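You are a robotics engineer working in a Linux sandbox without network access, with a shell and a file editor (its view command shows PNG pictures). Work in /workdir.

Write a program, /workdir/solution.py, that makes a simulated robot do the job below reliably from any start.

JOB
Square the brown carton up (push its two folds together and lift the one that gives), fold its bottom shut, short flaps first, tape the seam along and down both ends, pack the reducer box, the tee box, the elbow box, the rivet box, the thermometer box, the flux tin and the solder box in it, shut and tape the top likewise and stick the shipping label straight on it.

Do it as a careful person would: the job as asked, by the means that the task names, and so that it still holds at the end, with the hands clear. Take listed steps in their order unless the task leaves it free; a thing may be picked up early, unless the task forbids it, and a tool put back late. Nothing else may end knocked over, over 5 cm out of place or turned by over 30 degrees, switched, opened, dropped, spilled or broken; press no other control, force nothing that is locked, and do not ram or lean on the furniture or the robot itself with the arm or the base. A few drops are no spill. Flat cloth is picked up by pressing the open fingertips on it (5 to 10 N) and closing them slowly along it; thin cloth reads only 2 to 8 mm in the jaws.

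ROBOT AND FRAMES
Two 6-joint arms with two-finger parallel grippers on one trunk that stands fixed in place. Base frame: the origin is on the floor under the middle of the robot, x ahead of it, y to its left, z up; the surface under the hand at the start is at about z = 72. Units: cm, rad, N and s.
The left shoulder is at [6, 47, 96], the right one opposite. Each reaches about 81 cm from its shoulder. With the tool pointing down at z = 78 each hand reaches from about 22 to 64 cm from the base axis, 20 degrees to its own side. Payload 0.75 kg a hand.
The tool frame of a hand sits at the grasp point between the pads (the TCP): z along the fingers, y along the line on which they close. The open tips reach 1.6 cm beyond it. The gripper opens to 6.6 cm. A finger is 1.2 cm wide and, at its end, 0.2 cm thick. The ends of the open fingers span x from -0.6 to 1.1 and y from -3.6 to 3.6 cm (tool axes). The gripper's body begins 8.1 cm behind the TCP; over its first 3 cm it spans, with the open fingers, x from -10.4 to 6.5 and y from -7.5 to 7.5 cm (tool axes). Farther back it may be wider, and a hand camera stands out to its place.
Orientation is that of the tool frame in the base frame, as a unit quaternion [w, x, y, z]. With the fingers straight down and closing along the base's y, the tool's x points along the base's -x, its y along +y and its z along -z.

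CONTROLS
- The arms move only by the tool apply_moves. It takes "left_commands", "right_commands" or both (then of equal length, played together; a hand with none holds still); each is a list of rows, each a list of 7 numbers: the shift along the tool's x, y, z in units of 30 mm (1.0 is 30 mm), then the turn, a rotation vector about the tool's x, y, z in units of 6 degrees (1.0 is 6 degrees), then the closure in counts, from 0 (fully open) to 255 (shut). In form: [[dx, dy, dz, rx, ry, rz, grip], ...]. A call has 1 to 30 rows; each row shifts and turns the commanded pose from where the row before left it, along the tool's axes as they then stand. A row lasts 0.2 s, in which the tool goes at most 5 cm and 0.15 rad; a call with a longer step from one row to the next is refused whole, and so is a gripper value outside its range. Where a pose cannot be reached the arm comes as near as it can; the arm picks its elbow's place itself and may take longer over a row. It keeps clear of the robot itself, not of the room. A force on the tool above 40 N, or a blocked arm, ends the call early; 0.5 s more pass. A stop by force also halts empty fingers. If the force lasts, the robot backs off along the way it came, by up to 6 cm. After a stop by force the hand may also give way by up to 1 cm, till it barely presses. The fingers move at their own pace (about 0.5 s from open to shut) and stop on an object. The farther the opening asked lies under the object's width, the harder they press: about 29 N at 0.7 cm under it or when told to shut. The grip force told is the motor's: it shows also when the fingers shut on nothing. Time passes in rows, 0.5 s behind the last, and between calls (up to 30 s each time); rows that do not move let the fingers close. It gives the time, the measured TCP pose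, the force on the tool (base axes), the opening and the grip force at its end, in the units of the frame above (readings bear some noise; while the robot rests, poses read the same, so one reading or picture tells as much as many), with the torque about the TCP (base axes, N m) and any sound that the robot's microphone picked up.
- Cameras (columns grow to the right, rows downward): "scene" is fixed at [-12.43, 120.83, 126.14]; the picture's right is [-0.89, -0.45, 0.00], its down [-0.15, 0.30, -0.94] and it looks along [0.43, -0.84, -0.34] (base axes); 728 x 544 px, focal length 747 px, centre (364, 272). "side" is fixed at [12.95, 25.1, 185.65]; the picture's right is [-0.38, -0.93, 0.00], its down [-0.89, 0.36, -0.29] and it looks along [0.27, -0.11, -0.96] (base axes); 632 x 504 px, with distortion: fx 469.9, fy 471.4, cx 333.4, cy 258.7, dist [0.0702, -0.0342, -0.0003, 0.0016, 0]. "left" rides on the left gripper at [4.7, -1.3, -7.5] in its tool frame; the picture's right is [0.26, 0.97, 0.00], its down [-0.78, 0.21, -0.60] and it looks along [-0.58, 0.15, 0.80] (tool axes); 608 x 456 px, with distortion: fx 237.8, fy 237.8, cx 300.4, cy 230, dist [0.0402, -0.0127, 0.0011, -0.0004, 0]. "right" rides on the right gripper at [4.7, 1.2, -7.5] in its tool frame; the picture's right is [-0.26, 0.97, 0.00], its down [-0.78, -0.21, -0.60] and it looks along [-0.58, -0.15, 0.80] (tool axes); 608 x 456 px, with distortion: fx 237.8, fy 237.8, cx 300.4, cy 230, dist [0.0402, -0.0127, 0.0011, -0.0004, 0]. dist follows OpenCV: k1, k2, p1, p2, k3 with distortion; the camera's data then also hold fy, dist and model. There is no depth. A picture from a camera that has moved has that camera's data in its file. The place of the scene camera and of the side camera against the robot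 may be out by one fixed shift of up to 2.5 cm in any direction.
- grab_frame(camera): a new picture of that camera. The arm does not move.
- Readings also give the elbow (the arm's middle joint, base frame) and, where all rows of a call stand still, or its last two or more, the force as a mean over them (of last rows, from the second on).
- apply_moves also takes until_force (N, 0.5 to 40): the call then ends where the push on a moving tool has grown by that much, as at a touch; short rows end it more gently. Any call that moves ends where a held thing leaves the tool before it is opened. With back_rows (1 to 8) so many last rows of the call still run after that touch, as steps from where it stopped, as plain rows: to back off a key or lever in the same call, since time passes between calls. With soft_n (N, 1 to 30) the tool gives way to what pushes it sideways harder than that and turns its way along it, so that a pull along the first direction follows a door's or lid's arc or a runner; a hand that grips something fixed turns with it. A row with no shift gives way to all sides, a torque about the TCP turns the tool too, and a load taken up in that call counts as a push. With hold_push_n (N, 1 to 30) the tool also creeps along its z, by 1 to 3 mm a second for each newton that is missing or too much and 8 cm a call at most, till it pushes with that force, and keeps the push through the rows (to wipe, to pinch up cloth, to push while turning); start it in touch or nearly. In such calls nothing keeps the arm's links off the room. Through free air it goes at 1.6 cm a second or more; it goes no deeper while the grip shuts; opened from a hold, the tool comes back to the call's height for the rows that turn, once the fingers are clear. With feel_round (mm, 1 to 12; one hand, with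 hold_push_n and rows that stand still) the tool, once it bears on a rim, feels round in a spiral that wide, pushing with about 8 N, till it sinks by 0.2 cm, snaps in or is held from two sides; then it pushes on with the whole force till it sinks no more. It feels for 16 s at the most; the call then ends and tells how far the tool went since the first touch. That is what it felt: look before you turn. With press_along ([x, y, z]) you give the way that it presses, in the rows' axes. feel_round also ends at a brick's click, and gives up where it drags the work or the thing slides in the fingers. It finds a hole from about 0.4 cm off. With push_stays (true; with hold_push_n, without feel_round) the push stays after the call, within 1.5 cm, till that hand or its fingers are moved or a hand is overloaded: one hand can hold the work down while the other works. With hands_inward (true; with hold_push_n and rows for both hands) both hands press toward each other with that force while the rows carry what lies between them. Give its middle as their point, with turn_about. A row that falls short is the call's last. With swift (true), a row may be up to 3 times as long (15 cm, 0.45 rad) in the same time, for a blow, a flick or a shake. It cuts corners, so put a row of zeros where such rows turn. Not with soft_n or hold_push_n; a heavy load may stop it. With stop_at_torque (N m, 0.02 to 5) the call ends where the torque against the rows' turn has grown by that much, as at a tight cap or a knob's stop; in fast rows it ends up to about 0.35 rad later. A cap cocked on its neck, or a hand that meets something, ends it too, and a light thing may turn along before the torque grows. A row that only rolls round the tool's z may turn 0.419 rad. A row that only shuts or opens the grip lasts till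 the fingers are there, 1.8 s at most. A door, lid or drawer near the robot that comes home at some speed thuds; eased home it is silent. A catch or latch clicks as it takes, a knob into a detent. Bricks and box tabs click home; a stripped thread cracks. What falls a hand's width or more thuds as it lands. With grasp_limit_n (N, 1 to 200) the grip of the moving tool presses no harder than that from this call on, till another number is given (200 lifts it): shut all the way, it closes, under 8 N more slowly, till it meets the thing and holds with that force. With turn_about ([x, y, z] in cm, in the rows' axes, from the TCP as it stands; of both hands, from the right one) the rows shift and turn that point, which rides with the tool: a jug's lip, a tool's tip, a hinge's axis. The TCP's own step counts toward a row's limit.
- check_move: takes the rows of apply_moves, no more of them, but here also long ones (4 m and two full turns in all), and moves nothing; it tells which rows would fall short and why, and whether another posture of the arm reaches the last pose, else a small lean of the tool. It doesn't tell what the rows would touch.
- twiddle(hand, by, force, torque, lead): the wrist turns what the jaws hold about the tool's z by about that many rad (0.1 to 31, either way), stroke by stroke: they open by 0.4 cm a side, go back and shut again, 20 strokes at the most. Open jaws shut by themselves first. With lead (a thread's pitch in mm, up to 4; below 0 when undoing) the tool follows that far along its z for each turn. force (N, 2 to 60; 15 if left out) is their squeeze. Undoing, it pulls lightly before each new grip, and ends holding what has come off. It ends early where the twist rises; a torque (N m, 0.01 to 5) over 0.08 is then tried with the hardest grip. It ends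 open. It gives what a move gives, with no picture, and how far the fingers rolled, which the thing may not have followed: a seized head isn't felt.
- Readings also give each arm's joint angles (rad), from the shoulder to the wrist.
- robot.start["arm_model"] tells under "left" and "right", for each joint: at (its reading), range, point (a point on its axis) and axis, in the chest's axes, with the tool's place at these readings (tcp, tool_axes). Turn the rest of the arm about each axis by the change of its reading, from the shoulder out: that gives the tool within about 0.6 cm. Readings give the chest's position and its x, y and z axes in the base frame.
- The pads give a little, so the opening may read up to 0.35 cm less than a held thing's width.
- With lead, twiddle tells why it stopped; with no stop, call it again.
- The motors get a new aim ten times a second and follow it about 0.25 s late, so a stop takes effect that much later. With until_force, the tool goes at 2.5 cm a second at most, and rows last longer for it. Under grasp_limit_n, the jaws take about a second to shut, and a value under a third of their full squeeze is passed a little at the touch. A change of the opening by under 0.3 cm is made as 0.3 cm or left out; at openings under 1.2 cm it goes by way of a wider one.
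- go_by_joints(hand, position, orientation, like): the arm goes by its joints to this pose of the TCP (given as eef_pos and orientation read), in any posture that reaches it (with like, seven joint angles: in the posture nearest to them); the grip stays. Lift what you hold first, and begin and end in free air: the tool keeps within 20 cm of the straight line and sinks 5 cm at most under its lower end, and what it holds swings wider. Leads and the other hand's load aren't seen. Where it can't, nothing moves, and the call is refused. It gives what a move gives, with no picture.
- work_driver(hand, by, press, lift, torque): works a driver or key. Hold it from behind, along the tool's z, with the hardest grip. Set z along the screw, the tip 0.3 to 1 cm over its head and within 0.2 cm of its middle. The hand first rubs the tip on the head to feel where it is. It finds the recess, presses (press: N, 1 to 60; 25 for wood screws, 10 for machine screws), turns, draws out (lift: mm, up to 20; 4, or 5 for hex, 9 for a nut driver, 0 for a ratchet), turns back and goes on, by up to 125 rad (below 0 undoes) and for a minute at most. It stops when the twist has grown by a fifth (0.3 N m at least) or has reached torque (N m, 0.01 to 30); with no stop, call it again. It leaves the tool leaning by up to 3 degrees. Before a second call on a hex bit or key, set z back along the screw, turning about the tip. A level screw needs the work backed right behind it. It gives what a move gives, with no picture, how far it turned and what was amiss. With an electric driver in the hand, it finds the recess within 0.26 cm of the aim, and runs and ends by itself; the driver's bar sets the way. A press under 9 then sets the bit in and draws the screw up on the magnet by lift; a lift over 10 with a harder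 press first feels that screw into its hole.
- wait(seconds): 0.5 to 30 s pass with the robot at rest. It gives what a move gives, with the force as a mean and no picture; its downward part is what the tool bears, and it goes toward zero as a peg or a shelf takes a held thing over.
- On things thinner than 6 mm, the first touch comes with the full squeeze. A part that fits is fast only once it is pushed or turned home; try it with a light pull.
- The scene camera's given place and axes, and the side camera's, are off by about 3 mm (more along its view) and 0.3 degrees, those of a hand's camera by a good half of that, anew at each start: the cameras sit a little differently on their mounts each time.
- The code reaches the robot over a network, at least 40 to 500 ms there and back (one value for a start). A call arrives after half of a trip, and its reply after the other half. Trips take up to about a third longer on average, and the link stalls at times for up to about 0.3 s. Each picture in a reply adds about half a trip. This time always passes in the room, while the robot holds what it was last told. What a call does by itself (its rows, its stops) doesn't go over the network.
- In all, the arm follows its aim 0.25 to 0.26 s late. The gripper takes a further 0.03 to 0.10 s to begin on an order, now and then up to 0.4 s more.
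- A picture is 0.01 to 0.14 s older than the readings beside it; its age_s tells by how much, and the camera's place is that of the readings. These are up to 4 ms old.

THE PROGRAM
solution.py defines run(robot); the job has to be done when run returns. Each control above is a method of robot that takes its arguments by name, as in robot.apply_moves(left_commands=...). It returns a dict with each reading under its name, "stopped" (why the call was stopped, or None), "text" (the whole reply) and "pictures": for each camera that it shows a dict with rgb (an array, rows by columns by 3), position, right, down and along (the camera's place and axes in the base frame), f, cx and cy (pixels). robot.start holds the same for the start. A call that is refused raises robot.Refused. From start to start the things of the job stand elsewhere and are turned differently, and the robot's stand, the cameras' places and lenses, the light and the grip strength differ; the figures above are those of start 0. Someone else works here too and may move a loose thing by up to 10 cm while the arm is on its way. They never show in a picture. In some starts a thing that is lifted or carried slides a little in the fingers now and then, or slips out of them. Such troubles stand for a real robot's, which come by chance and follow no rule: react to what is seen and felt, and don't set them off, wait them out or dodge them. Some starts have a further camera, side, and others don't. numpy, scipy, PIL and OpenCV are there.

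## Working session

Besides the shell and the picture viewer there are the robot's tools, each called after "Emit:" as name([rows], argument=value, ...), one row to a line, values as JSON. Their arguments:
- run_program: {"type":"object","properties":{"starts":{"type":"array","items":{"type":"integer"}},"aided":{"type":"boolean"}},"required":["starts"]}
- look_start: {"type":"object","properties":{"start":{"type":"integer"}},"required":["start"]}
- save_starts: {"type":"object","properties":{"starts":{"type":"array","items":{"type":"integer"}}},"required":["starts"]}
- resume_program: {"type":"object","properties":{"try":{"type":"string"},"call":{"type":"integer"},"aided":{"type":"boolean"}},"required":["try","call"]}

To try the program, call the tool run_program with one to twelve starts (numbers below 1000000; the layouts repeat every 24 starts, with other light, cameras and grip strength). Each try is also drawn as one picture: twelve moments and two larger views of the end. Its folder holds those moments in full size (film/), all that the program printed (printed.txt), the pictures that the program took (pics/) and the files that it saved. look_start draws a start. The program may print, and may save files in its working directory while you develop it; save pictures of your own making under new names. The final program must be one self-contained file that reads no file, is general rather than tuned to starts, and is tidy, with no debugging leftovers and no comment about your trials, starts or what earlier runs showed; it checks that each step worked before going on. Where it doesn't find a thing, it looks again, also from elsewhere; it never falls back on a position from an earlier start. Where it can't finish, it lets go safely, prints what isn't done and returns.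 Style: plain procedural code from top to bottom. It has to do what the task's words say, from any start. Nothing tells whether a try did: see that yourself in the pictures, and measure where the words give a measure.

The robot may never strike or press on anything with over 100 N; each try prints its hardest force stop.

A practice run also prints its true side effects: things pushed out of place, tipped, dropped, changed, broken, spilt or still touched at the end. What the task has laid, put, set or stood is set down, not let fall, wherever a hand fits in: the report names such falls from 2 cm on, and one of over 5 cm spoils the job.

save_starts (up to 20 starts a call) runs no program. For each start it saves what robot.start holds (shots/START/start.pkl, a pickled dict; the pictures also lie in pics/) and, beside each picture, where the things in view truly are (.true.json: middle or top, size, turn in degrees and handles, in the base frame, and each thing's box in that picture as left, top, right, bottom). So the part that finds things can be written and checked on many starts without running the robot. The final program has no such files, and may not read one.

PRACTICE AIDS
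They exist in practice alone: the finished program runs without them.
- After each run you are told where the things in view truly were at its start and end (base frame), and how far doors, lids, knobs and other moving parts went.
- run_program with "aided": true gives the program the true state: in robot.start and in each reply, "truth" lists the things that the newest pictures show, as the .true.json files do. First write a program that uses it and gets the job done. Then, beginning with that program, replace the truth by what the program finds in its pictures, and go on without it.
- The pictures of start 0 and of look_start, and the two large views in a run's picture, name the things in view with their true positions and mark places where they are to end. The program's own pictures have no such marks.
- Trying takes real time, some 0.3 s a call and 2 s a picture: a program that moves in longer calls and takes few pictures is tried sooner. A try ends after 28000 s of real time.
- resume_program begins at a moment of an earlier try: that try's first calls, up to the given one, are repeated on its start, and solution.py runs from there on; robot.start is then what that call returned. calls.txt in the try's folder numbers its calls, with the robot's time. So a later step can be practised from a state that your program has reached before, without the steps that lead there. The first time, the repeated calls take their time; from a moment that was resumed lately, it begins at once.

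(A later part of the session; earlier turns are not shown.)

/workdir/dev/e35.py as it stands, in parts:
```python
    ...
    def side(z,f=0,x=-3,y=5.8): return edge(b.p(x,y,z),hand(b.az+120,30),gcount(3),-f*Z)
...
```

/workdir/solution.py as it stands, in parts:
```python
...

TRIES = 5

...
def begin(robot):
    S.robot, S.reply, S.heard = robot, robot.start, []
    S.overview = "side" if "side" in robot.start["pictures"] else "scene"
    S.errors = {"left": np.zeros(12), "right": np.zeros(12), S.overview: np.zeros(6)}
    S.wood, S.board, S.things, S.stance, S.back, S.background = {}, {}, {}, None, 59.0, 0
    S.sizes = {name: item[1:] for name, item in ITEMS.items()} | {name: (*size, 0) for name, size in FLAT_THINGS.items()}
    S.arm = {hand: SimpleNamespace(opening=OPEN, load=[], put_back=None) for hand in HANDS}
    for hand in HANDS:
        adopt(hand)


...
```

```bash
cd /workdir/dev && cat src/85_pack.py src/90_label.py; cat build.py
```

```text
# ---------------------------------------------------------------- packing

# Each item's place along the carton, its row, and the side from which it is slid up to a wall or neighbour.
SLOTS = {"reducer box": (-8.2, -1, 1), "tee box": (8.3, -1, -1), "elbow box": (0.1, -1, 0), "rivet box": (-9.0, 1, 1),
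         "thermometer box": (8.1, 1, -1), "flux tin": (-4.2, 1, 1), "solder box": (1.2, 1, 0)}
FLOOR = 1.5 * CARD - 2 * HALF_HEIGHT


def spread_long_flaps():
    """Bends the long flaps outward to make room for the hand."""
    def push(hand, angle, away=0, up=0):
        out = MIRROR[hand] * Y
        normal = out * cos(angle) - Z * sin(angle)
        point = HALF_WIDTH * out + 6.5 * (Z * cos(angle) + out * sin(angle)) + up * Z
        point -= (away + 0.6 + 0.7 * max(0, 1 - angle / 20)) * normal
        R = turn(Y, -22 * MIRROR[hand]) @ leaning(90 * MIRROR[hand], 0)
        return on_carton(tips_at(point, R, 0, 5 * normal * min(1, angle / 8) * (away == 0)))

    if S.failures:
        see_carton(0, 0, (-12, 0), (-12, 0))
    bring_carton_back(4)
    for hand in HANDS[::-1]:
        travel(hand, push(hand, 0, 1.2, 5), push(hand, 0), push(hand, 32))
        if hand == "right":
            confirm_carton()
    move(step=2, **{hand: push(hand, 0, 1.2) for hand in HANDS})
    move(step=1, **{hand: [push(hand, angle) for angle in (0, 8, 20, 32)] for hand in HANDS})
    move(step=1.5, **{hand: [push(hand, 10, 1), push(hand, 10, 1, 7)] for hand in HANDS})
    S.flaps = [0, 0, -10, -10]
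    park("right")


def packing_way(name, pose, facing, quarter, sideways):
    """Aims for grasping an item, lifting it, and lowering it into its slot with the hand leaning over the middle."""
    _, width, height = S.sizes[name]
    x, row, approach = SLOTS[name]
    pitch = np.interp(facing * x, (-8, -4, 0, 4, 8), (-24, -5, 12, 22, 32))
    azimuth = pose[2] + 90 * quarter
    R = leaning(azimuth, np.clip(pitch, -22, 27))
    middle = vec(pose[0], pose[1], level_at(pose) + height / 2)
    grasp = tips_at(middle + (height / 2 - 1.1) * Z + 0.9 * R[:, 2], R, min(OPEN, width + 2))
    held = (middle - grasp.p) @ R
    grasp = tips_at(backed(grasp, -1.6).p, turn(heading(azimuth), sideways) @ R, grasp.opening)
    lowering = []
    for up, share, short in ((21, 0.3, 3), (14, 0.6, 2.2), (9, 0.9, 1.6), (4, 1, 1.2), (1, 1, 1), (0.4, 1, 0), (0, 1, 0)):
        R = turn(X, 20 * row * share) @ leaning(90 - 90 * facing, pitch * (share if x > 0 else 1))
        place = vec(x + short * approach, 3.8 * row * share, FLOOR + up + height / 2 * cos(20) + width / 2 * sin(20))
        lowering.append(on_carton(Aim(place - R @ held, R)))
    return grasp, lowering


def plan_packing(name, pose):
    """The way to take an item that suits the arm's joints and keeps the hand clear."""
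    blocks = surroundings([name, "order board"])[1:] + carton_blocks(S.carton, S.flaps)

    def merit(choice):
        grasp, lowering = packing_way(name, pose, *choice)
        margin, path = max(joint_paths("left", [grasp, shifted(grasp, 21 * Z)] + lowering[:3:2] + lowering[-1:]), key=lambda way: way[0])
        free = room(hand_points("left", grasp.opening), [grasp, backed(grasp, 4), shifted(grasp, 12 * Z), lowering[-1]], blocks)
        return (2 * min(margin, 0.3) + 0.3 * min(path[:, 2].min(), 1.2) - 0.05 * effort("left", path[0])
                + 0.5 * min(free[:3].min(), 1.2) + 0.2 * min(free[3], 1) - 0.02 * abs(choice[2]))

    length, width, _ = S.sizes[name]
    quarters = (0, 2) if length - width > 1 else (0, 1, 2, 3)
    choice = max(itertools.product((1, -1), quarters, (0, 12, -12)), key=merit)
    note("   plan", name, choice, round(merit(choice), 2))  #D
    return choice


def look_for(name):
    """Searches the table and the carton for an item, on whichever side it may lie."""
    length, width, height = ITEMS[name][1:]
    board = S.things["order board"]
    between = (board + S.carton) / 2
    for spot in (board - 9 * X, board + 5 * X, between - 11 * X, between + 7 * X, S.carton - 3 * X, board + 14 * Y):
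        travel("left", Aim(vec(np.clip(spot[0], 26, 54), spot[1], 101), DOWNWARD, OPEN))
        views = [look("left")]
        fits = {size: find_item(name, size, views, spot, 24)
                for size in ((length, width, height), (length, height, width), (width, height, length))}
        size = max(fits, key=lambda size: fits[size][1])
        if fits[size][1] > 0.9:
            S.things[name], S.sizes[name] = fits[size][0], size
            compare_item(name, fits[size][0])  #D
            return
    raise Trouble(f"the {name} is not to be seen")


def hover_over(name):
    """Brings the left hand over an item and looks at it from there. Returns its pose and the way to take it."""
    for _ in range(3):
        pose = S.things[name]
        choice = plan_packing(name, pose)
        grasp, lowering = packing_way(name, pose, *choice)
        travel("left", shifted(grasp, 9 * Z), grasp, shifted(grasp, 21 * Z), *lowering)
        seen, certainty = find_item(name, S.sizes[name], [look("left")], pose, 12)
        check(certainty > 0.85, f"the {name} is not where it was")
        compare_item(name, seen)  #D
        length, width, _ = S.sizes[name]
        seen[2] = pose[2] + (length > width) * wrap(seen[2] - pose[2], 180 if length - width > 1 else 90)
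        S.things[name] = seen
        if norm((seen - pose) * vec(1, 1, 0.1)) < 2:
            break
    return seen, choice


def set_down(grasp):
    """Takes the item in the left hand back to where it stood."""
    high = shifted(grasp, 21 * Z)._replace(opening=0)
    move(step=2, left=shifted(aimed("left"), max(0, high.p[2] - aimed("left").p[2]) * Z))
    move(step=2.5, left=[high, grasp._replace(opening=0)])
    set_fingers("left", grasp.opening)
    S.arm["left"].put_back = None


def pack(name):
    if S.failures or name not in S.things:
        S.things.pop(name, None)
        see_carton()
        bring_carton_back(7)
        look_for(name)
    if (np.abs(in_carton(vec(*S.things[name][:2], 0))[:2]) < (HALF_LENGTH, HALF_WIDTH)).all():
        del S.things[name]
        return
    pose, choice = hover_over(name)
    see_carton()
    grasp, lowering = packing_way(name, pose, *choice)
    move(free=True, left=shifted(grasp, 3.5 * Z))
    move(step=1.5, left=grasp)
    set_fingers("left", 0)
    check(abs(opening_of("left") - S.sizes[name][1]) < 1, f"the fingers have missed the {name}")
    del S.things[name]
    S.arm["left"].put_back = partial(set_down, grasp)
    move(free=True, left=[shifted(grasp, 21 * Z)._replace(opening=0), lowering[0]])
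    move(step=1.8, left=lowering[1:-3])
    move(step=0.8, left=lowering[-3:])
    check(opening_of("left") > 1, f"the {name} has slipped from the fingers")
    set_fingers("left", opening_of("left") + 1.5)
    S.arm["left"].put_back = None
    move(step=2.5, left=lowering[-4::-1])
    compare_packed(name)  #D

# ---------------------------------------------------------------- the label

LABEL_PINCH, LABEL_PLACE = vec(-4.2, 1, 0), vec(0, 4, 1.5 * CARD)


def pinching_label(azimuth):
    """The axes of a hand that pinches a corner of a label whose length runs toward the azimuth."""
    return turn(Z, azimuth) @ turn(Y, 15) @ leaning(-30, 90, 90)


def at_feeder(pose, back, up, opening=None):
    return tips_at(placed(LABEL_PINCH + vec(-back, 0, LABEL_LIES + 0.2 + up), pose), pinching_label(pose[2]), opening)


def laying(forward, up, opening=None):
    return on_carton(tips_at(LABEL_PLACE + LABEL_PINCH + vec(forward, 0, up), pinching_label(0), opening))


def dabbing(place, up, force=0):
    return on_carton(tips_at(place + up * Z, leaning(180, 20), 4, -force * Z))


def label_on_carton():
    """Where the label lies on the carton, and how far it is askew; None if it isn't there."""
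    see_carton()
    height = on_carton(Aim(LABEL_PLACE, np.eye(3))).p[2]
    pose = find_label(overview(), S.carton, 12, height)
    return None if pose is None else (in_carton(vec(*pose[:2], height)), pose[2] - S.carton[2])


def take_label():
    """Draws the label from its feeder and brings it over the carton."""
    pose = S.things["label feeder"]
    for _ in range(3):
        travel("right", at_feeder(pose, 5, 9, 2.5), at_feeder(pose, 0, 0), at_feeder(pose, 10, 14), laying(1.3, 10), laying(0, 1.3))
        seen = find_label(overview(), pose, 14, LABEL_LIES)
        check(seen is not None, "the label is not to be seen")
        astray, pose = norm(seen[:2] - pose[:2]), seen
        S.things["label feeder"] = pose
        if astray < 1.5:
            break
    move(step=2, free=True, right=at_feeder(pose, 5, 0))
    settle("right")
    move(step=1, right=at_feeder(pose, 0, 0))
    set_fingers("right", 0)
    move(step=1.5, right=[at_feeder(pose, 3, 2), at_feeder(pose, 10, 6)])
    move(step=3, free=True, right=[at_feeder(pose, 10, 14), laying(1.3, 10)])
    see_carton()
    check(find_label(overview(), pose, 2, LABEL_LIES) is None, "the label has stayed on its feeder")


def lay_label():
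    """Lays the label on the near flap beside the seam, where the left hand holds it while the right lets go."""
    move(step=2, free=True, right=laying(1.3, 6.5))
    settle("right")
    peek("right", "side"); true_label()  #D
    move(step=0.6, right=[laying(1.3, 5), laying(0.6, 3), laying(0.1, 1.4)])
    place = LABEL_PLACE + X
    travel("left", dabbing(place, 7), dabbing(place, 0), dabbing(place - 6 * X, 0))
    move(free=True, left=dabbing(place, 2))
    move(step=0.7, left=[dabbing(place, 0), dabbing(place, 0, 10)])
    move(rest=2, right=laying(0, 1.2, 1))
    move(step=0.8, right=[backed(laying(0, 1.2), 3), shifted(backed(laying(0, 1.2), 6), 3 * Z)])
    park("right")


def press_label_on(middle):
    for x in (-2, -4.8, 4.8):
        place = middle + x * X
        move(step=1.2, left=[shifted(aimed("left"), 0 * Z), shifted(aimed("left"), 2 * Z), dabbing(place, 2),
                             dabbing(place, 0), dabbing(place, 0, 10)])
    move(left=[dabbing(place, 0), dabbing(place, 8)])
    park("left")


def stick_label():
    lying = S.failures and label_on_carton()
    if lying:
        travel("left", dabbing(lying[0], 4), dabbing(lying[0] - 5 * X, 0), dabbing(lying[0] + 5 * X, 0))
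        press_label_on(lying[0])
    else:
        take_label()
        lay_label()
        press_label_on(LABEL_PLACE)
    lying = label_on_carton()
    peek("scene"); true_label(); note("   label seen", lying)  #D
    check(lying, "the label is not on the carton")
    print(f"The label lies {abs(lying[1]):.0f} degrees off the carton's edges.")
# build.py [stop_at | final]
import glob,sys,re
src=''.join(open(f).read()+'\n' for f in sorted(glob.glob('/workdir/dev/src/*.py')))
src=re.sub(r'\n{4,}','\n\n\n',src).rstrip()+'\n'
arg=sys.argv[1] if len(sys.argv)>1 else '99'
if arg=='final': out=''.join(l for l in src.splitlines(True) if not l.rstrip().endswith('#D'))
else: out=src+open('/workdir/dev/devtools.py').read()+f'STOP_AT={arg}\n'
open('/workdir/solution.py','w').write(out); compile(out,'solution.py','exec'); print(len(out.splitlines()),'lines')
```

```bash
cd /workdir && ls shots | tr '\n' ' '; echo; for s in $(ls shots); do ls shots/$s/pics 2>/dev/null | grep -c "side.png"; done | sort | uniq -c; ls runs | sed 's/.*start//' | sort -un | tr '\n' ' '; grep -l '"scene"' dev/*.py dev/src/*.py; grep -n "scene" dev/devtools.py dev/fitbench.py dev/dry2.py | cut -c1-200
```

```text
0 1 10 100001 1001 10010 11 111111 12 123456 13 14 15 16 17 18 19 2 20 200002 2002 21 22 222222 23 24 25 26 27 28 29 3 30 300007 3003 31 32 33 333333 34 35 36 37 38 39 4 400013 4004 444444 5 500017 5005 555555 6 6006 654321 666666 7 7007 777777 8 8008 888888 9 9009 999983 999998 
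     67 1
0 1 2 3 4 5 7 8 11 14 15 16 17 20 22 23 24 25 26 27 28 30 31 32 33 34 35 36 37 38 39 40 41 42 43 44 45 46 47 54 55 58 70 94 dev/src/90_label.py
dev/src/95_run.py
dev/dry2.py:12:            r=dict(clock=s.t,stopped=None,text='heard: rip snap\n'*(s.t>0)*0,pictures={c:{} for c in('side','scene','left','right')})
```

```bash
cd /workdir && cp -r dev/src dev/src_094 && python3 dev/build.py && sed -i 's/S.overview = "side" if "side" in robot.start\["pictures"\] else "scene"/S.overview = "scene"/; s/^TRIES = 5/TRIES = 3/' solution.py && grep -n 'S.overview = \|^TRIES' solution.py
```

```text
2505 lines
2315:TRIES = 3
2331:    S.overview = "scene"
```

Emit:
run_program(starts=[24,27,36,42], aided=true)

```text
start 24: the program ran to its end; ended at 187 s after 92 calls; force stops 0; side effects: none; picture: runs/094_start24/film.png
truly, at the start (base frame, cm): brown carton middle [42.2, 2.8, 72.2], turned -92.0 degrees; reducer box middle [33.5, 48.3, 75.2], turned 2.0 degrees; brown carton inside top [37.8, 3.0, 80.8], turned -92.0 degrees; tee box middle [43.9, 48.3, 74.8], turned -3.0 degrees; elbow box middle [33.5, 40.5, 74.6], turned 1.0 degrees; rivet box middle [43.9, 40.5, 74.5], turned 4.0 degrees; thermometer box middle [33.5, 32.7, 74.7], turned -2.0 degrees; flux tin middle [43.9, 32.7, 74.6], turned 0.0 degrees; solder box middle [33.5, 24.9, 75.0], turned 3.0 degrees; shipping label middle [61.6, -49.4, 80.7], turned -83.0 degrees; order board middle [38.7, 36.6, 72.6], turned 0.0 degrees; brown carton front bottom flap middle [32.9, 3.2, 72.2], turned to 0.0 degrees (shut 90.0, open 0.0); brown carton left bottom flap middle [33.4, 6.7, 72.9], turned to 0.0 degrees (shut 90.0, open 0.0); brown carton back bottom flap middle [32.2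, -13.8, 73.2], turned to 0.0 degrees (shut 90.0, open 0.0); brown carton left wall middle [42.4, 6.3, 72.9], turned to 2.0 degrees (shut 90.0, open 0.0); brown carton right bottom flap middle [32.5, -17.3, 72.5], turned to -0.0 degrees (shut 90.0, open 0.0)
truly, at the end (base frame, cm): brown carton middle [42.0, 5.5, 72.2], turned -91.0 degrees; reducer box middle [33.5, 48.3, 75.2], turned 2.0 degrees; brown carton inside top [37.5, 5.5, 80.8], turned -91.0 degrees; tee box middle [43.9, 48.3, 74.8], turned -3.0 degrees; elbow box middle [33.5, 40.5, 74.6], turned 1.0 degrees; rivet box middle [43.9, 40.5, 74.5], turned 4.0 degrees; thermometer box middle [33.5, 32.7, 74.7], turned -2.0 degrees; flux tin middle [43.9, 32.7, 74.6], turned 0.0 degrees; solder box middle [33.5, 24.9, 75.0], turned 3.0 degrees; shipping label middle [61.6, -49.4, 80.7], turned -83.0 degrees; order board middle [38.7, 36.6, 72.6], turned 0.0 degrees; red tape gun middle [52.4, -34.7, 76.1], turned 7.0 degrees; tape board middle [53.7, -43.4, 72.6], turned -83.0 degrees; brown carton right bottom flap middle [32.6, -14.9, 72.5], turned to 0.0 degrees (shut 90.0, open 0.0); brown carton right wall middle [41.6, -15.1, 72.5], turned to 2.0 degrees (shut 90.0, open 0.0); brown carton back bottom flap middle [32.3, -11.3, 73.1], turned to 0.1 degrees (shut 90.0, open 0.0)
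truly, parts that move: brown carton front bottom flap turns from 90 (shut) to 0 (open) degrees: 0 at the start, 0 to 0.1 on the way, 0 at the end; brown carton left bottom flap turns from 90 (shut) to 0 (open) degrees: 0 at the start, 0 to 0.3 on the way, 0.3 at the end; brown carton back bottom flap turns from 90 (shut) to 0 (open) degrees: 0 at the start, 0 to 0.1 on the way, 0.1 at the end; brown carton left wall turns from 90 (shut) to 0 (open) degrees: 2 at the start, 2 to 2 on the way, 2 at the end; brown carton right bottom flap turns from 90 (shut) to 0 (open) degrees: -0 at the start, -0.1 to -0 on the way, 0 at the end; brown carton back wall turns from 90 (shut) to 0 (open) degrees: 178 at the start, 178 to 178 on the way, 178 at the end; brown carton right wall turns from 90 (shut) to 0 (open) degrees: 2 at the start, 2 to 2 on the way, 2 at the end; brown carton back top flap turns from 90 (shut) to 0 (open) degrees: 0 at the start, 0 to 0 on the way, 0 at the end
Trying to square the carton up: a finger has slipped off the carton's fold
Trying to square the carton up: a finger has slipped off the carton's fold
Trying to square the carton up: a finger has slipped off the carton's fold
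Not done: square the carton up; stand it on its top; fold the short bottom flaps and the far one; fold the near bottom flap; tape the bottom seam; turn the carton over; spread the top flaps; pack the reducer box; pack the tee box; pack the elbow box; pack the rivet box; pack the thermometer box; pack the flux tin; pack the solder box; fold the short top flaps and the far one; fold the near top flap; tape the top seam; stick the label on

start 27: the program ran to its end; ended at 215 s after 115 calls; force stops 0; side effects: none; picture: runs/094_start27/film.png
truly, at the start (base frame, cm): brown carton middle [37.1, 11.9, 72.2], turned -84.0 degrees; reducer box middle [55.9, 38.8, 75.2], turned -151.0 degrees; brown carton inside top [32.7, 11.5, 80.8], turned -84.0 degrees; tee box middle [46.7, 34.1, 74.8], turned -156.0 degrees; elbow box middle [52.4, 45.8, 74.6], turned -152.0 degrees; rivet box middle [43.1, 41.1, 74.5], turned -149.0 degrees; thermometer box middle [48.9, 52.7, 74.7], turned -155.0 degrees; flux tin middle [39.6, 48.0, 74.6], turned -153.0 degrees; solder box middle [45.3, 59.7, 75.0], turned -150.0 degrees; shipping label middle [55.3, -36.5, 80.7], turned -78.0 degrees; brown carton back bottom flap middle [29.5, -5.9, 73.2], turned to 0.0 degrees (shut 90.0, open 0.0); brown carton front bottom flap middle [27.8, 11.0, 72.2], turned to 0.0 degrees (shut 90.0, open 0.0); brown carton back wall middle [38.8, -5.0, 73.2], turned to 178.0 degrees (shut 90.0, open 0.0); brown carton left bottom flap middle [27.8, 14.5, 72.9], turned to 0.0 degrees (shut 90.0, open 0.0); brown carton left wall middle [36.8, 15.4, 72.9], turned to 2.0 degrees (shut 90.0, open 0.0); brown carton back top flap middle [48.1, -4.1, 73.2], turned to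 0.0 degrees (shut 90.0, open 0.0)
truly, at the end (base frame, cm): brown carton middle [42.0, 13.5, 72.2], turned -90.0 degrees; reducer box middle [55.9, 38.8, 75.2], turned -151.0 degrees; brown carton inside top [37.6, 13.5, 80.8], turned -90.0 degrees; tee box middle [46.7, 34.1, 74.8], turned -156.0 degrees; elbow box middle [52.4, 45.8, 74.6], turned -152.0 degrees; rivet box middle [43.1, 41.1, 74.5], turned -149.0 degrees; thermometer box middle [48.9, 52.7, 74.7], turned -155.0 degrees; flux tin middle [39.6, 48.0, 74.6], turned -153.0 degrees; solder box middle [45.3, 59.7, 75.0], turned -150.0 degrees; shipping label middle [55.3, -36.5, 80.7], turned -78.0 degrees; order board middle [46.0, 46.9, 72.6], turned -153.0 degrees; tape board middle [47.1, -31.1, 72.6], turned -78.0 degrees; red tape gun middle [45.1, -22.5, 76.1], turned 12.0 degrees; brown carton left bottom flap middle [33.1, 17.1, 72.9], turned to 0.0 degrees (shut 90.0, open 0.0); label feeder middle [57.9, -36.0, 76.9], turned -78.0 degrees; brown carton left wall middle [42.1, 17.0, 72.9], turned to 2.0 degrees (shut 90.0, open 0.0)
truly, parts that move: brown carton back bottom flap turns from 90 (shut) to 0 (open) degrees: 0 at the start, 0 to 0.4 on the way, 0.3 at the end; brown carton front bottom flap turns from 90 (shut) to 0 (open) degrees: 0 at the start, 0 to 0.1 on the way, 0.1 at the end; brown carton back wall turns from 90 (shut) to 0 (open) degrees: 178 at the start, 178 to 178 on the way, 178 at the end; brown carton left bottom flap turns from 90 (shut) to 0 (open) degrees: 0 at the start, 0 to 0 on the way, 0 at the end; brown carton left wall turns from 90 (shut) to 0 (open) degrees: 2 at the start, 2 to 2 on the way, 2 at the end; brown carton back top flap turns from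 90 (shut) to 0 (open) degrees: 0 at the start, 0 to 0 on the way, -0 at the end; brown carton left top flap turns from 90 (shut) to 0 (open) degrees: 0 at the start, 0 to 0 on the way, 0 at the end; brown carton front top flap turns from 90 (shut) to 0 (open) degrees: 0 at the start, 0 to 0 on the way, 0 at the end
Trying to look over the table: the tape gun or the label is not to be seen
Trying to square the carton up: a finger has slipped off the carton's fold
Trying to square the carton up: a finger has slipped off the carton's fold
Trying to square the carton up: a finger has slipped off the carton's fold
Not done: square the carton up; stand it on its top; fold the short bottom flaps and the far one; fold the near bottom flap; tape the bottom seam; turn the carton over; spread the top flaps; pack the reducer box; pack the tee box; pack the elbow box; pack the rivet box; pack the thermometer box; pack the flux tin; pack the solder box; fold the short top flaps and the far one; fold the near top flap; tape the top seam; stick the label on

start 36: the program ran to its end; ended at 458 s after 208 calls; force stops 2, the hardest at 44 N; side effects: none; picture: runs/094_start36/film.png
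truly, at the start (base frame, cm): brown carton middle [43.8, 10.4, 72.2], turned -97.0 degrees; reducer box middle [30.6, 39.7, 75.2], turned 70.0 degrees; brown carton inside top [39.4, 10.9, 80.8], turned -97.0 degrees; tee box middle [34.5, 49.4, 74.8], turned 65.0 degrees; elbow box middle [37.9, 36.8, 74.6], turned 69.0 degrees; rivet box middle [41.7, 46.5, 74.5], turned 72.0 degrees; thermometer box middle [45.1, 33.9, 74.7], turned 66.0 degrees; flux tin middle [48.9, 43.6, 74.6], turned 68.0 degrees; solder box middle [52.3, 31.0, 75.0], turned 71.0 degrees; shipping label middle [61.3, -42.4, 80.7], turned -91.0 degrees; brown carton back bottom flap middle [32.5, -5.3, 73.2], turned to 0.0 degrees (shut 90.0, open 0.0); order board middle [43.4, 40.2, 72.6], turned 68.0 degrees; brown carton right bottom flap middle [32.4, -8.9, 72.5], turned to -0.0 degrees (shut 90.0, open 0.0); brown carton front bottom flap middle [34.5, 11.5, 72.2], turned to 0.0 degrees (shut 90.0, open 0.0); brown carton back wall middle [41.8, -6.5, 73.2], turned to 178.0 degrees (shut 90.0, open 0.0); brown carton left bottom flap middle [35.3, 15.0, 72.9], turned to 0.0 degrees (shut 90.0, open 0.0)
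truly, at the end (base frame, cm): brown carton middle [35.1, -5.7, 85.6], turned -29.0 degrees; reducer box middle [30.6, 39.7, 75.2], turned 70.0 degrees; brown carton inside top [39.3, 1.9, 90.1], turned -29.0 degrees; tee box middle [34.5, 49.4, 74.8], turned 65.0 degrees; elbow box middle [37.9, 36.8, 74.6], turned 69.0 degrees; rivet box middle [41.7, 46.5, 74.5], turned 72.0 degrees; thermometer box middle [45.1, 33.9, 74.7], turned 66.0 degrees; flux tin middle [48.9, 43.6, 74.6], turned 68.0 degrees; solder box middle [52.3, 31.0, 75.0], turned 71.0 degrees; shipping label middle [61.3, -42.4, 80.7], turned -91.0 degrees; order board middle [43.4, 40.2, 72.6], turned 68.0 degrees; brown carton left wall middle [28.8, 7.8, 85.6], turned to 89.0 degrees (shut 90.0, open 0.0); brown carton back bottom flap middle [42.5, 7.1, 94.2], turned to 36.3 degrees (shut 90.0, open 0.0); brown carton left bottom flap middle [32.5, 5.6, 90.5], turned to 87.8 degrees (shut 90.0, open 0.0); tape board middle [54.4, -35.3, 72.6], turned -91.0 degrees; brown carton back wall middle [43.8, 9.3, 85.6], turned to 91.0 degrees (shut 90.0, open 0.0)
truly, parts that move: brown carton back bottom flap turns from 90 (shut) to 0 (open) degrees: 0 at the start, -2.2 to 90.3 on the way, 36.3 at the end; brown carton right bottom flap turns from 90 (shut) to 0 (open) degrees: -0 at the start, -0 to 107.7 on the way, 87.2 at the end; brown carton front bottom flap turns from 90 (shut) to 0 (open) degrees: 0 at the start, -1.6 to 90.3 on the way, 45 at the end; brown carton back wall turns from 90 (shut) to 0 (open) degrees: 178 at the start, 89.5 to 178 on the way, 91 at the end; brown carton left bottom flap turns from 90 (shut) to 0 (open) degrees: 0 at the start, -0.6 to 107.7 on the way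, 87.8 at the end; brown carton left wall turns from 90 (shut) to 0 (open) degrees: 2 at the start, 2 to 90.6 on the way, 89 at the end; brown carton right wall turns from 90 (shut) to 0 (open) degrees: 2 at the start, 2 to 90.5 on the way, 89 at the end; brown carton left top flap turns from 90 (shut) to 0 (open) degrees: 0 at the start, -0.2 to 0.3 on the way, -0.2 at the end
Trying to square the carton up: stopped in row 8 (left hand): the force on the tool passed its limit at 44 N (the readings are from after the stop); the commanded pose is now the measured one
Trying to fold the near bottom flap: the far flap does not go down
Trying to tape the bottom seam: stopped in row 2 (right hand): the force on the tool passed its limit at 42 N (the readings are from after the stop); the commanded pose is now the measured one
Trying to tape the bottom seam: the tape gun is not to be seen
Trying to tape the bottom seam: the tape gun is not to be seen
Not done: tape the bottom seam; turn the carton over; spread the top flaps; pack the reducer box; pack the tee box; pack the elbow box; pack the rivet box; pack the thermometer box; pack the flux tin; pack the solder box; fold the short top flaps and the far one; fold the near top flap; tape the top seam; stick the label on

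start 42: the program ran to its end; ended at 953 s after 467 calls; force stops 0; side effects: none; picture: runs/094_start42/film.png
truly, at the start (base frame, cm): brown carton middle [40.9, 8.8, 72.2], turned -79.0 degrees; reducer box middle [58.4, 41.7, 75.2], turned -103.0 degrees; brown carton inside top [36.5, 8.0, 80.8], turned -79.0 degrees; tee box middle [55.7, 31.7, 74.8], turned -108.0 degrees; elbow box middle [50.9, 43.8, 74.6], turned -104.0 degrees; rivet box middle [48.2, 33.7, 74.5], turned -101.0 degrees; thermometer box middle [43.3, 45.8, 74.7], turned -107.0 degrees; flux tin middle [40.6, 35.7, 74.6], turned -105.0 degrees; solder box middle [35.8, 47.8, 75.0], turned -102.0 degrees; shipping label middle [55.5, -41.5, 80.7], turned -74.0 degrees; brown carton front bottom flap middle [31.7, 7.0, 72.2], turned to 0.0 degrees (shut 90.0, open 0.0); brown carton left bottom flap middle [31.4, 10.6, 72.9], turned to 0.0 degrees (shut 90.0, open 0.0); brown carton back bottom flap middle [34.9, -9.6, 73.2], turned to 0.0 degrees (shut 90.0, open 0.0); brown carton left wall middle [40.2, 12.3, 72.9], turned to 2.0 degrees (shut 90.0, open 0.0); brown carton back wall middle [44.1, -7.8, 73.2], turned to 178.0 degrees (shut 90.0, open 0.0); order board middle [45.8, 39.7, 72.6], turned -105.0 degrees
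truly, at the end (base frame, cm): brown carton middle [44.1, 9.6, 77.2], turned -34.0 degrees; shipping label middle [37.0, -1.3, 82.5], turned 57.0 degrees; order board middle [45.8, 39.7, 72.6], turned -105.0 degrees; red tape gun middle [44.3, -28.5, 76.1], turned 19.0 degrees; tape board middle [46.8, -36.7, 72.6], turned -74.0 degrees; label feeder middle [58.0, -40.7, 76.9], turned -74.0 degrees; brown carton left top flap middle [33.0, 6.7, 81.9], turned to 89.9 degrees (shut 90.0, open 0.0); brown carton left wall middle [29.3, 9.0, 77.2], turned to 88.2 degrees (shut 90.0, open 0.0); brown carton front top flap middle [41.7, 6.0, 82.3], turned to 90.1 degrees (shut 90.0, open 0.0)
truly, parts that move: brown carton front bottom flap turns from 90 (shut) to 0 (open) degrees: 0 at the start, -1.4 to 90.3 on the way, 90 at the end; brown carton left bottom flap turns from 90 (shut) to 0 (open) degrees: 0 at the start, 0 to 106.7 on the way, 89.7 at the end; brown carton back bottom flap turns from 90 (shut) to 0 (open) degrees: 0 at the start, -3.7 to 90.3 on the way, 90 at the end; brown carton left wall turns from 90 (shut) to 0 (open) degrees: 2 at the start, 2 to 88.8 on the way, 88.2 at the end; brown carton back wall turns from 90 (shut) to 0 (open) degrees: 178 at the start, 91.2 to 178 on the way, 91.8 at the end; brown carton left top flap turns from 90 (shut) to 0 (open) degrees: 0 at the start, -0.3 to 108.6 on the way, 89.9 at the end; brown carton right bottom flap turns from 90 (shut) to 0 (open) degrees: -0 at the start, -0 to 105.8 on the way, 89.7 at the end; brown carton right wall turns from 90 (shut) to 0 (open) degrees: 2 at the start, 2 to 88.8 on the way, 88.2 at the end
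The label lies 1 degrees off the carton's edges.
The carton is packed, taped and labelled.
```

```bash
cd /workdir/runs; for s in 24 27 36 42; do echo "== $s"; grep "THINGS\|calibrated\|TUBE\|^felt\|TROUBLE\|GUN" 094_start$s/log.txt | cut -c1-260; done; for s in 36 42; do echo == $s; grep "SEEN" 094_start$s/log.txt | cut -c1-150; done
```

```text
== 24
calibrated 0.42 [42.4 -5.7 -92.1 39.3 36.8 -0.1 54.3 -43.2 -82.4] [0.2 0.1 0.2 -0.1 -2.1 -2.7] [0.3 -0 0.5 0 -2.1 1.5] [2.4 0 0.1]
[20] THINGS carton[0.5 0 -0.1] order[0.6 0.2 -0.1] tape[0.6 0.2 0.6] tape[-0.3 -1.9 0.2] label[-0.2 -1.3 1.8] reducer[0.6 0.2 -0.8] tee[0.6 0.2 -0.2] elbow[0.6 0.2 -2.6] rivet[0.6 0 0 ] thermometer[0.6 0.1 0 ] missing ['flux tin', 'solder box']
[23] THINGS carton[0.5 -2.7 -0.2] order[0.6 0.2 -0.1] tape[0.6 0.2 0.6] tape[-0.3 -1.9 0.2] label[-0.2 -1.3 1.8] reducer[0.6 0.2 -0.8] tee[0.6 0.2 -0.2] elbow[0.6 0.2 -2.6] rivet[0.6 0 0 ] thermometer[0.6 0.1 0 ] missing ['flux tin', 'solder box']
[30] THINGS carton[0.6 -2.9 0.2] missing ['flux tin', 'solder box']
felt {'left': 0.3, 'right': 0.13334504974355638}
TROUBLE square the carton up a finger has slipped off the carton's fold
TUBE 2 [40.5 3.7 92.2] [0.7, 0.33, 0.38, 0.28] (array([40.4, -3.4, 72.5]), 91.0)
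[53] THINGS carton[0.6 -3.4 0 ] missing ['flux tin', 'solder box']
felt {'left': 0.3, 'right': 0.07611273921148438}
TROUBLE square the carton up a finger has slipped off the carton's fold
TUBE 2 [41.5 3.9 91.4] [0.71, 0.32, 0.37, 0.29] (array([41.2, -3.4, 72.5]), 91.0)
[74] THINGS carton[0.5 -3.3 -0.4] missing ['flux tin', 'solder box']
felt {'left': 0.3, 'right': 0.01382791795575429}
TROUBLE square the carton up a finger has slipped off the carton's fold
== 27
calibrated 0.38 [38 3.6 -84 45.9 47.3 27.4 47.4 -31.1 -77.9] [1.1 0.9 -1.3 -3 2.1 3 ] [0.3 0.1 0.1 0.5 -1.4 -0.7] [1.4 -0.1 1 ]
TROUBLE look over the table the tape gun or the label is not to be seen
calibrated 0.4 [37.9 3.7 -84 46 47.3 27.4 47.4 -31 -77.7] [1.1 0.9 -1.3 -3 2.1 2.9] [0.3 -0.1 0.2 0.6 -1.4 -0.9] [1.6 0.1 0.3]
[47] THINGS carton[-0.1 0.2 -0 ] missing []
[54] THINGS carton[-0.2 1.4 0.2] missing []
felt {'left': 0.08244784778590315, 'right': 0.11995503255636493}
TROUBLE square the carton up a finger has slipped off the carton's fold
TUBE 2 [40.8 14.3 92.4] [0.84, 0.41, 0.38, 0.31] (array([41.4, 4.5, 72.9]), 92.0) left wall=2
[75] THINGS carton[-0.1 1.4 0.1] missing []
felt {'left': 0.09466281724209864, 'right': 0.14419118257828528}
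TROUBLE square the carton up a finger has slipped off the carton's fold
TUBE 2 [40.2 14.6 96.7] [0.83, 0.4, 0.36, 0.28] (array([41.4, 4.9, 72.9]), 96.0) left wall=2
[99] THINGS carton[-0.2 1.2 -0.1] missing []
felt {'left': 0.09595435729955, 'right': 0.19687433475791066}
TROUBLE square the carton up a finger has slipped off the carton's fold
== 36
calibrated 0.45 [43.2 1.9 -97.2 44 40.1 67.7 54.7 -35.2 -90.6] [0.7 0.2 0.3 -0.4 -2.7 1.3] [-0.2 0 0.2 1.6 -1.2 0 ] [1.3 -1.3 0.7]
[20] THINGS carton[0.4 -0.1 -0.2] order[0.6 -0.1 -0.3] tape[0.3 0.1 0.4] tape[-0.2 -1.6 -1.4] label[0 -1.2 0.4] tee[0.7 -0.2 0.6] elbow[0.6 -0.1 0.6] rivet[0.7 -0.3 0.8] thermometer[0.6 -0.2 0 ] flux[0.7 -0.2 10 ] solder[0.6 -0.1 3 ] missing ['reducer box']
[27] THINGS carton[0.2 -1.3 -1 ] order[0.6 -0.1 -0.3] tape[0.3 0.1 0.4] tape[-0.2 -1.6 -1.4] label[0 -1.2 0.4] tee[0.7 -0.2 0.6] elbow[0.6 -0.1 0.6] rivet[0.7 -0.3 0.8] thermometer[0.6 -0.2 0 ] flux[0.7 -0.2 10 ] solder[0.6 -0.1 3 ] missing ['reducer box']
felt {'left': 0.18676087021326565, 'right': 0.08841021231242792}
TROUBLE square the carton up stopped in row 8 (left hand): the force on the tool passed its limit at 44 N (the readings are from after the stop); the commanded pose is now the measured one clock: 95.9 left_eef_pos: [38.25, 17.84, 75.54] left_orientation: [0.25
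TUBE 2 [42.3 7.1 91 ] [0.69, 0.38, 0.49, 0.36] (None, 92.0)
[57] THINGS carton[0.3 -1.4 -0.9] missing ['reducer box']
felt {'left': -0.009278075447821263, 'right': -0.25645608471928655}
TUBE 88 [39.8 1.2 89.9] [0.31, 0.25, 0.27, 0.55] (array([39.8, 2.9, 80.9]), 93.0) left b=57 left wall=87
TROUBLE fold the near bottom flap the far flap does not go down
TROUBLE tape the bottom seam stopped in row 2 (right hand): the force on the tool passed its limit at 42 N (the readings are from after the stop); the commanded pose is now the measured one clock: 391.3 left_eef_pos: [36.02, 19.6, 102.51] left_orientation: [-0
TROUBLE tape the bottom seam the tape gun is not to be seen
TROUBLE tape the bottom seam the tape gun is not to be seen
== 42
calibrated 0.4 [42.5 0.2 -78.6 45.6 39.6 75.3 47.1 -36.8 -73.1] [-0.6 0.6 -0.9 1.8 1.5 -1.4] [2.4 -0 0.5 -4.9 -2.8 -2.3] [0.4 -1 0.4]
[20] THINGS carton[-0 -0.2 0.4] order[-0.2 -0.1 0.3] tape[0.3 -0.1 0.9] tape[-0.1 -0 1.2] label[0.2 0.1 0.1] reducer[-0.4 -0.1 -0.2] tee[-0.3 -0.2 1.2] elbow[-0.3 -0.2 0 ] rivet[-0.1 -0.2 0.2] thermometer[-0.2 -0.3 0.6] flux[-0.2 -0.2 -33 ] solder[-0.2 -0.3 0.
[27] THINGS carton[-0 -0.3 -0.5] order[-0.2 -0.1 0.3] tape[0.3 -0.1 0.9] tape[-0.1 -0 1.2] label[0.2 0.1 0.1] reducer[-0.4 -0.1 -0.2] tee[-0.3 -0.2 1.2] elbow[-0.3 -0.2 0 ] rivet[-0.1 -0.2 0.2] thermometer[-0.2 -0.3 0.6] flux[-0.2 -0.2 -33 ] solder[-0.2 -0.3 0
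felt {'left': 0.08004203081529511, 'right': -0.31675074590512226}
TUBE 88 [41.7 2.7 93.3] [0.62, 0.57, 0.58, 0.77] (array([41.8, 3.1, 80.9]), 93.0) left b=55 left wall=86
== 36
[75] SEEN square_up:1428 [39.9 0.5 92.5] [0 0 0 0] 0.55 moved [-0.1 -1.6 1.4] err [0.1 -2.3 -0.5] z 80.85 left wall=87
[85] SEEN lock_square:1485 [39.9 1.5 92.5] [0 0 0 0] 0.51 moved [0 1 0] err [0.2 -1.7 -0.5] z 80.9 left wall=89
[87] SEEN lock_square:1489 [39.5 1.8 92.3] [100 0 0 0] 0.53 moved [-0.5 0.3 -0.2] err [-0.2 -1.4 -0.7] z 80.85 left b=108 left wall=89
[94] SEEN carry_round:1567 [39.8 0.8 88.9] [55 0 0 0] 0.55 moved [0 -0.4 -1 ] err [0 -2.1 -4.1] z 80.9 left b=57 left wall=87
[100] SEEN see_stance:1253 [38.9 -1.6 92.8] [62 0 0 0] 0.56 moved [-0.1 -0.6 2.8] err [0.3 -0.5 -0.2] z 85.6 front b=-2 left b=57 left wall=86
[107] SEEN fold_short_flaps:1690 [38.9 -1.8 92.8] [62 0 0 0] 0.54 moved [0 -0.2 0 ] err [0.3 -0.8 -0.2] z 85.6 front b=-2 left b=57 left wall=86
[112] SEEN fold_short_flaps:1702 [38.9 -1.6 92.4] [90 46 0 0] 0.51 moved [0 0.1 -0.4] err [0.4 0.2 -0.6] z 85.6 left b=93 left wall=88 right b=55
[124] SEEN hold_near_flap:1710 [39.1 -3 91 ] [90 90 54 0] 0.48 moved [0.2 -1.4 -1.4] err [0.1 -1 -0 ] z 85.6 back b=56 left b=86 left wall=88 right b=
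[132] SEEN fold_first_flaps:1776 [39.7 -2.8 89.1] [85 85 50 0] 0.45 moved [0.6 0.2 -1.9] err [0.6 -0.8 -1.9] z 85.6 back b=45 left b=85 left wall=88 r
[134] SEEN hold_near_flap:1710 [39.4 -2.9 90.3] [85 85 50 0] 0.45 moved [-0.3 -0.1 1.2] err [0.3 -0.9 -0.7] z 85.6 back b=45 left b=85 left wall=88 ri
[139] SEEN fold_near_flap:1789 [38.4 0.7 147.4] [85 85 56 0] 0.53 moved [-0.6 -1.4 -2.6] err [0.1 -1.5 -1.6] z 85.6 back b=44 left b=84 right b=89
[149] SEEN fold_near_flap:1783 [38.5 0.2 147.2] [85 85 44 2] 0.52 moved [0.1 -0.4 -0.2] err [0.2 -1.3 -0.8] z 85.6 back b=41 left b=84 left wall=88
[151] SEEN hold_near_flap:1710 [38.5 0.2 146.8] [85 85 44 2] 0.48 moved [0 0 -0.4] err [0.1 -1.4 -1.2] z 85.6 back b=41 left b=84 right b=89
[156] SEEN fold_near_flap:1789 [38.8 0.4 148 ] [85 85 56 1] 0.51 moved [-0.2 -1.6 -2 ] err [0.2 -1.4 -2 ] z 85.6 back b=41 left b=84 right b=89
[164] SEEN fold_near_flap:1800 [39.5 0.4 150.4] [85 85 58 46] 0.58 moved [0.8 0 2.4] err [0 -1.4 -0.6] z 85.6 back b=36 front b=45 left b=88 left wall
[183] SEEN seam_is_taped:2060 [39.6 0.5 150.2] [88 88 56 42] 0.54 moved [0.1 0.1 -0.2] err [0.1 -1.4 -0.8] z 85.6 left b=88 left wall=89 right b=87
[197] SEEN seam_is_taped:2060 [39.5 0.6 149.2] [88 88 60 48] 0.55 moved [-0.1 0.1 -1 ] err [0 -1.2 -1.8] z 85.6 left b=88 left wall=89 right b=87
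== 42
[43] SEEN square_up:1428 [41.4 2 93.5] [0 0 0 0] 0.76 moved [0 -0.5 2 ] err [-0 -1.4 -0.5] z 80.85 left wall=85
[53] SEEN lock_square:1485 [41.3 2.6 93.9] [0 0 0 0] 0.77 moved [-0.1 0.6 0.4] err [-0.1 -1.1 -0.1] z 80.85 left wall=87
[55] SEEN lock_square:1489 [41.7 2.6 93.3] [100 0 0 0] 0.74 moved [0.4 0 -0.6] err [-0.1 -0.7 0.3] z 80.85 left b=107 left wall=88
[62] SEEN carry_round:1567 [41.8 2.7 93.9] [55 0 0 0] 0.74 moved [0.1 0 0.6] err [0 -0.4 0.9] z 80.9 left b=55 left wall=86
[68] SEEN see_stance:1253 [38.9 -1.4 92.2] [50 0 0 0] 0.36 moved [-0.1 -0.4 2.2] err [0.1 -0.4 0.2] z 85.6 left b=55 left wall=86
[75] SEEN fold_short_flaps:1690 [39.4 -0.9 89.6] [50 0 0 0] 0.35 moved [0.5 0.5 -2.6] err [0.6 0.1 -2.4] z 85.6 left b=55 left wall=86
[80] SEEN fold_short_flaps:1702 [38.5 -0.5 89.2] [90 50 0 0] 0.48 moved [-0.9 0.4 -0.4] err [0.1 0.2 -0.8] z 85.6 left b=96 left wall=88 right b=54
[92] SEEN hold_near_flap:1710 [38.1 -0.6 88.6] [90 90 54 0] 0.44 moved [-0.4 -0.2 -0.6] err [0 -0 -0.4] z 85.6 back b=55 left b=86 left wall=88 right 
[100] SEEN fold_first_flaps:1776 [38 -0.6 88.2] [85 85 46 0] 0.49 moved [-0.1 0 -0.4] err [0 -0 0.2] z 85.6 back b=45 left b=85 left wall=88 right b=8
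[102] SEEN hold_near_flap:1710 [38 -0.7 88.6] [85 85 46 0] 0.48 moved [0 -0.1 0.4] err [0 -0.1 0.6] z 85.6 back b=45 left b=85 left wall=88 right b=89
[107] SEEN fold_near_flap:1789 [39 2 147.4] [85 85 44 0] 0.45 moved [0 0 -2.6] err [-0.1 -0.2 -0.6] z 85.6 back b=44 left b=84 right b=89
[115] SEEN fold_near_flap:1800 [39 1.8 148.4] [85 85 54 46] 0.51 moved [0 -0.2 1 ] err [-0.1 -0 0.4] z 85.6 back b=53 front b=46 left b=89 left wall=8
[126] SEEN run_tape:2035 [38.6 2 147.8] [85 85 54 46] 0.50 moved [-0.4 0.2 -0.6] err [-0.5 0.2 -0.2] z 85.6 back b=53 front b=46 left b=89 left wall=8
[129] SEEN run_tape:2039 [38.9 2.1 145.4] [90 90 90 90] 0.66 moved [0.2 0.1 -2.4] err [-0.3 0.1 -1.6] z 85.6 back b=90 front b=90 left b=90 left wall=
[188] SEEN seam_is_taped:2060 [39 2 146.8] [88 88 58 56] 0.45 moved [0.1 -0.1 1.4] err [-0.2 -0.2 -0.2] z 85.6 front b=90 left b=90 left wall=88 right
[195] SEEN push_round:1521 [39.1 2 147.2] [90 90 90 90] 0.42 moved [0.1 0 0.4] err [-0.1 -0.2 0.2] z 85.6 back b=90 front b=90 left b=90 left wall=88 
[199] SEEN push_round:1527 [38.4 2.2 90.2] [90 90 90 90] 0.52 moved [-0.7 0.2 -28.4] err [-0.1 -0.1 0.2] z 85.6 back b=90 front b=90 left b=90 left wa
[203] SEEN carry_round:1567 [38.4 2.2 90.6] [90 90 90 90] 0.55 moved [0 0 0.4] err [-0.1 -0.1 0.6] z 85.6 front b=90 left b=90 left wall=88 right b=90
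[209] SEEN see_stance:1253 [42.2 1.9 90.2] [0 0 0 0] 0.68 moved [-0.8 -0.1 0.2] err [-0.5 -0.2 0.2] z 80.8 left b=90 left wall=88 right b=90
[212] SEEN carry_round:1567 [42.2 2 90.2] [0 0 0 0] 0.68 moved [0 0.1 0 ] err [-0.5 -0.1 0.2] z 80.8 left b=90 left wall=88 right b=90
[218] SEEN see_stance:1253 [36.1 5 88.6] [0 0 0 0] 0.35 moved [-0.9 0 -1.4] err [-0 -0.2 0.6] z 77.2 left b=90 left wall=88 right b=90
[222] SEEN spread_long_flaps:2105 [36.1 4.8 87.6] [0 0 0 0] 0.40 moved [0 -0.2 -1 ] err [0 -0.4 -0.4] z 77.2 left wall=88
[232] SEEN pack:2205 [35.8 4.9 87.6] [0 0 -10 -10] 0.35 moved [-0.4 0.2 0 ] err [-0.1 -0.3 1.6] z 77.2 left wall=88
[244] SEEN pack:2205 [36 4.8 86 ] [0 0 -10 -10] 0.37 moved [0.2 -0.1 -1.6] err [-0.1 0 0 ] z 77.2 front t=-11 left b=90 left wall=88
[256] SEEN pack:2205 [36 4.6 87 ] [0 0 -10 -10] 0.39 moved [0 -0.2 1 ] err [-0.1 -0.2 1 ] z 77.2 left wall=88
[268] SEEN pack:2205 [36 4.6 87 ] [0 0 -10 -10] 0.39 moved [0 0 0] err [-0.1 -0.2 1 ] z 77.2 front t=-11 left b=90 left wall=88
[280] SEEN pack:2205 [36 4.6 86.6] [0 0 -10 -10] 0.41 moved [0 0 -0.4] err [-0.1 -0.2 0.6] z 77.2 left b=90 left wall=88
[292] SEEN pack:2205 [36 4.6 86.6] [0 0 -10 -10] 0.42 moved [0 0 0] err [-0.1 -0.2 0.6] z 77.2 front b=90 front t=-11 left b=90 left wall=88
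[304] SEEN pack:2205 [36 4.6 87 ] [0 0 -10 -10] 0.41 moved [0 0 0.4] err [-0.1 -0.2 1 ] z 77.2 left b=90 left wall=88
[316] SEEN fold_short_flaps:1690 [36 4.6 87 ] [0 0 -10 -10] 0.42 moved [0 0 0] err [0 -0.2 1 ] z 77.2 back t=-8 front t=-11 left wall=88
[323] SEEN fold_short_flaps:1702 [36 4.1 86.6] [52 90 -10 -10] 0.51 moved [0 -0.5 -0.4] err [0 -0.6 0.6] z 77.2 front t=-11 left t=55 right b=90 right
[335] SEEN hold_near_flap:1710 [35.7 4.5 87.6] [90 90 54 -10] 0.52 moved [-0.4 0.3 1 ] err [-0 -0.3 0.6] z 77.2 back t=-8 front t=52 left t=89 right b
[343] SEEN fold_first_flaps:1776 [35.5 4.2 87.8] [85 85 44 -10] 0.50 moved [-0.2 -0.2 0.2] err [-0.1 -0.5 -0.2] z 77.2 front t=44 left t=89 left wall=
[345] SEEN hold_near_flap:1710 [35.6 4.2 88.2] [85 85 44 -10] 0.58 moved [0.1 0 0.4] err [0 -0.6 0.2] z 77.2 back t=-6 front t=44 left t=89 right t=85
[350] SEEN fold_near_flap:1789 [39.4 2.2 146.6] [85 85 44 -5] 0.43 moved [0.4 0.2 -3.4] err [0.1 -0.2 0.6] z 77.2 front t=44 left t=88 right t=85
[358] SEEN fold_near_flap:1800 [39.2 2.1 146.6] [85 85 54 46] 0.52 moved [-0.1 -0.1 0 ] err [-0.1 -0.2 0.6] z 77.2 back t=46 front t=53 left b=90 left
[370] SEEN run_tape:2035 [39.1 2.4 146.2] [85 85 54 46] 0.50 moved [-0.1 0.2 -0.4] err [-0.3 0.1 0.2] z 77.2 back t=46 front t=53 left t=89 left wall=
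[373] SEEN run_tape:2039 [39.1 2.4 146.8] [90 90 90 90] 0.70 moved [0 0 0.6] err [-0.3 0.1 0.8] z 77.2 back t=90 front t=90 left b=90 left t=90 left w
[433] SEEN seam_is_taped:2060 [39.4 2.1 146.4] [88 88 58 54] 0.49 moved [0.2 -0.2 -0.4] err [-0.1 -0.1 0.4] z 77.2 left b=90 left t=90 left wall=88 ri
[445] SEEN take_label:2270 [39.5 2 147.2] [90 90 90 90] 0.44 moved [0.1 -0.1 0.8] err [0 -0.2 1.2] z 77.2 back t=90 front t=90 left t=90 left wall=88 
[465] SEEN label_on_carton:2247 [39.3 2 146.8] [90 90 90 90] 0.50 moved [-0.1 0 -0.4] err [-0.1 -0.2 0.8] z 77.2 front t=90 left t=90 left wall=88
```

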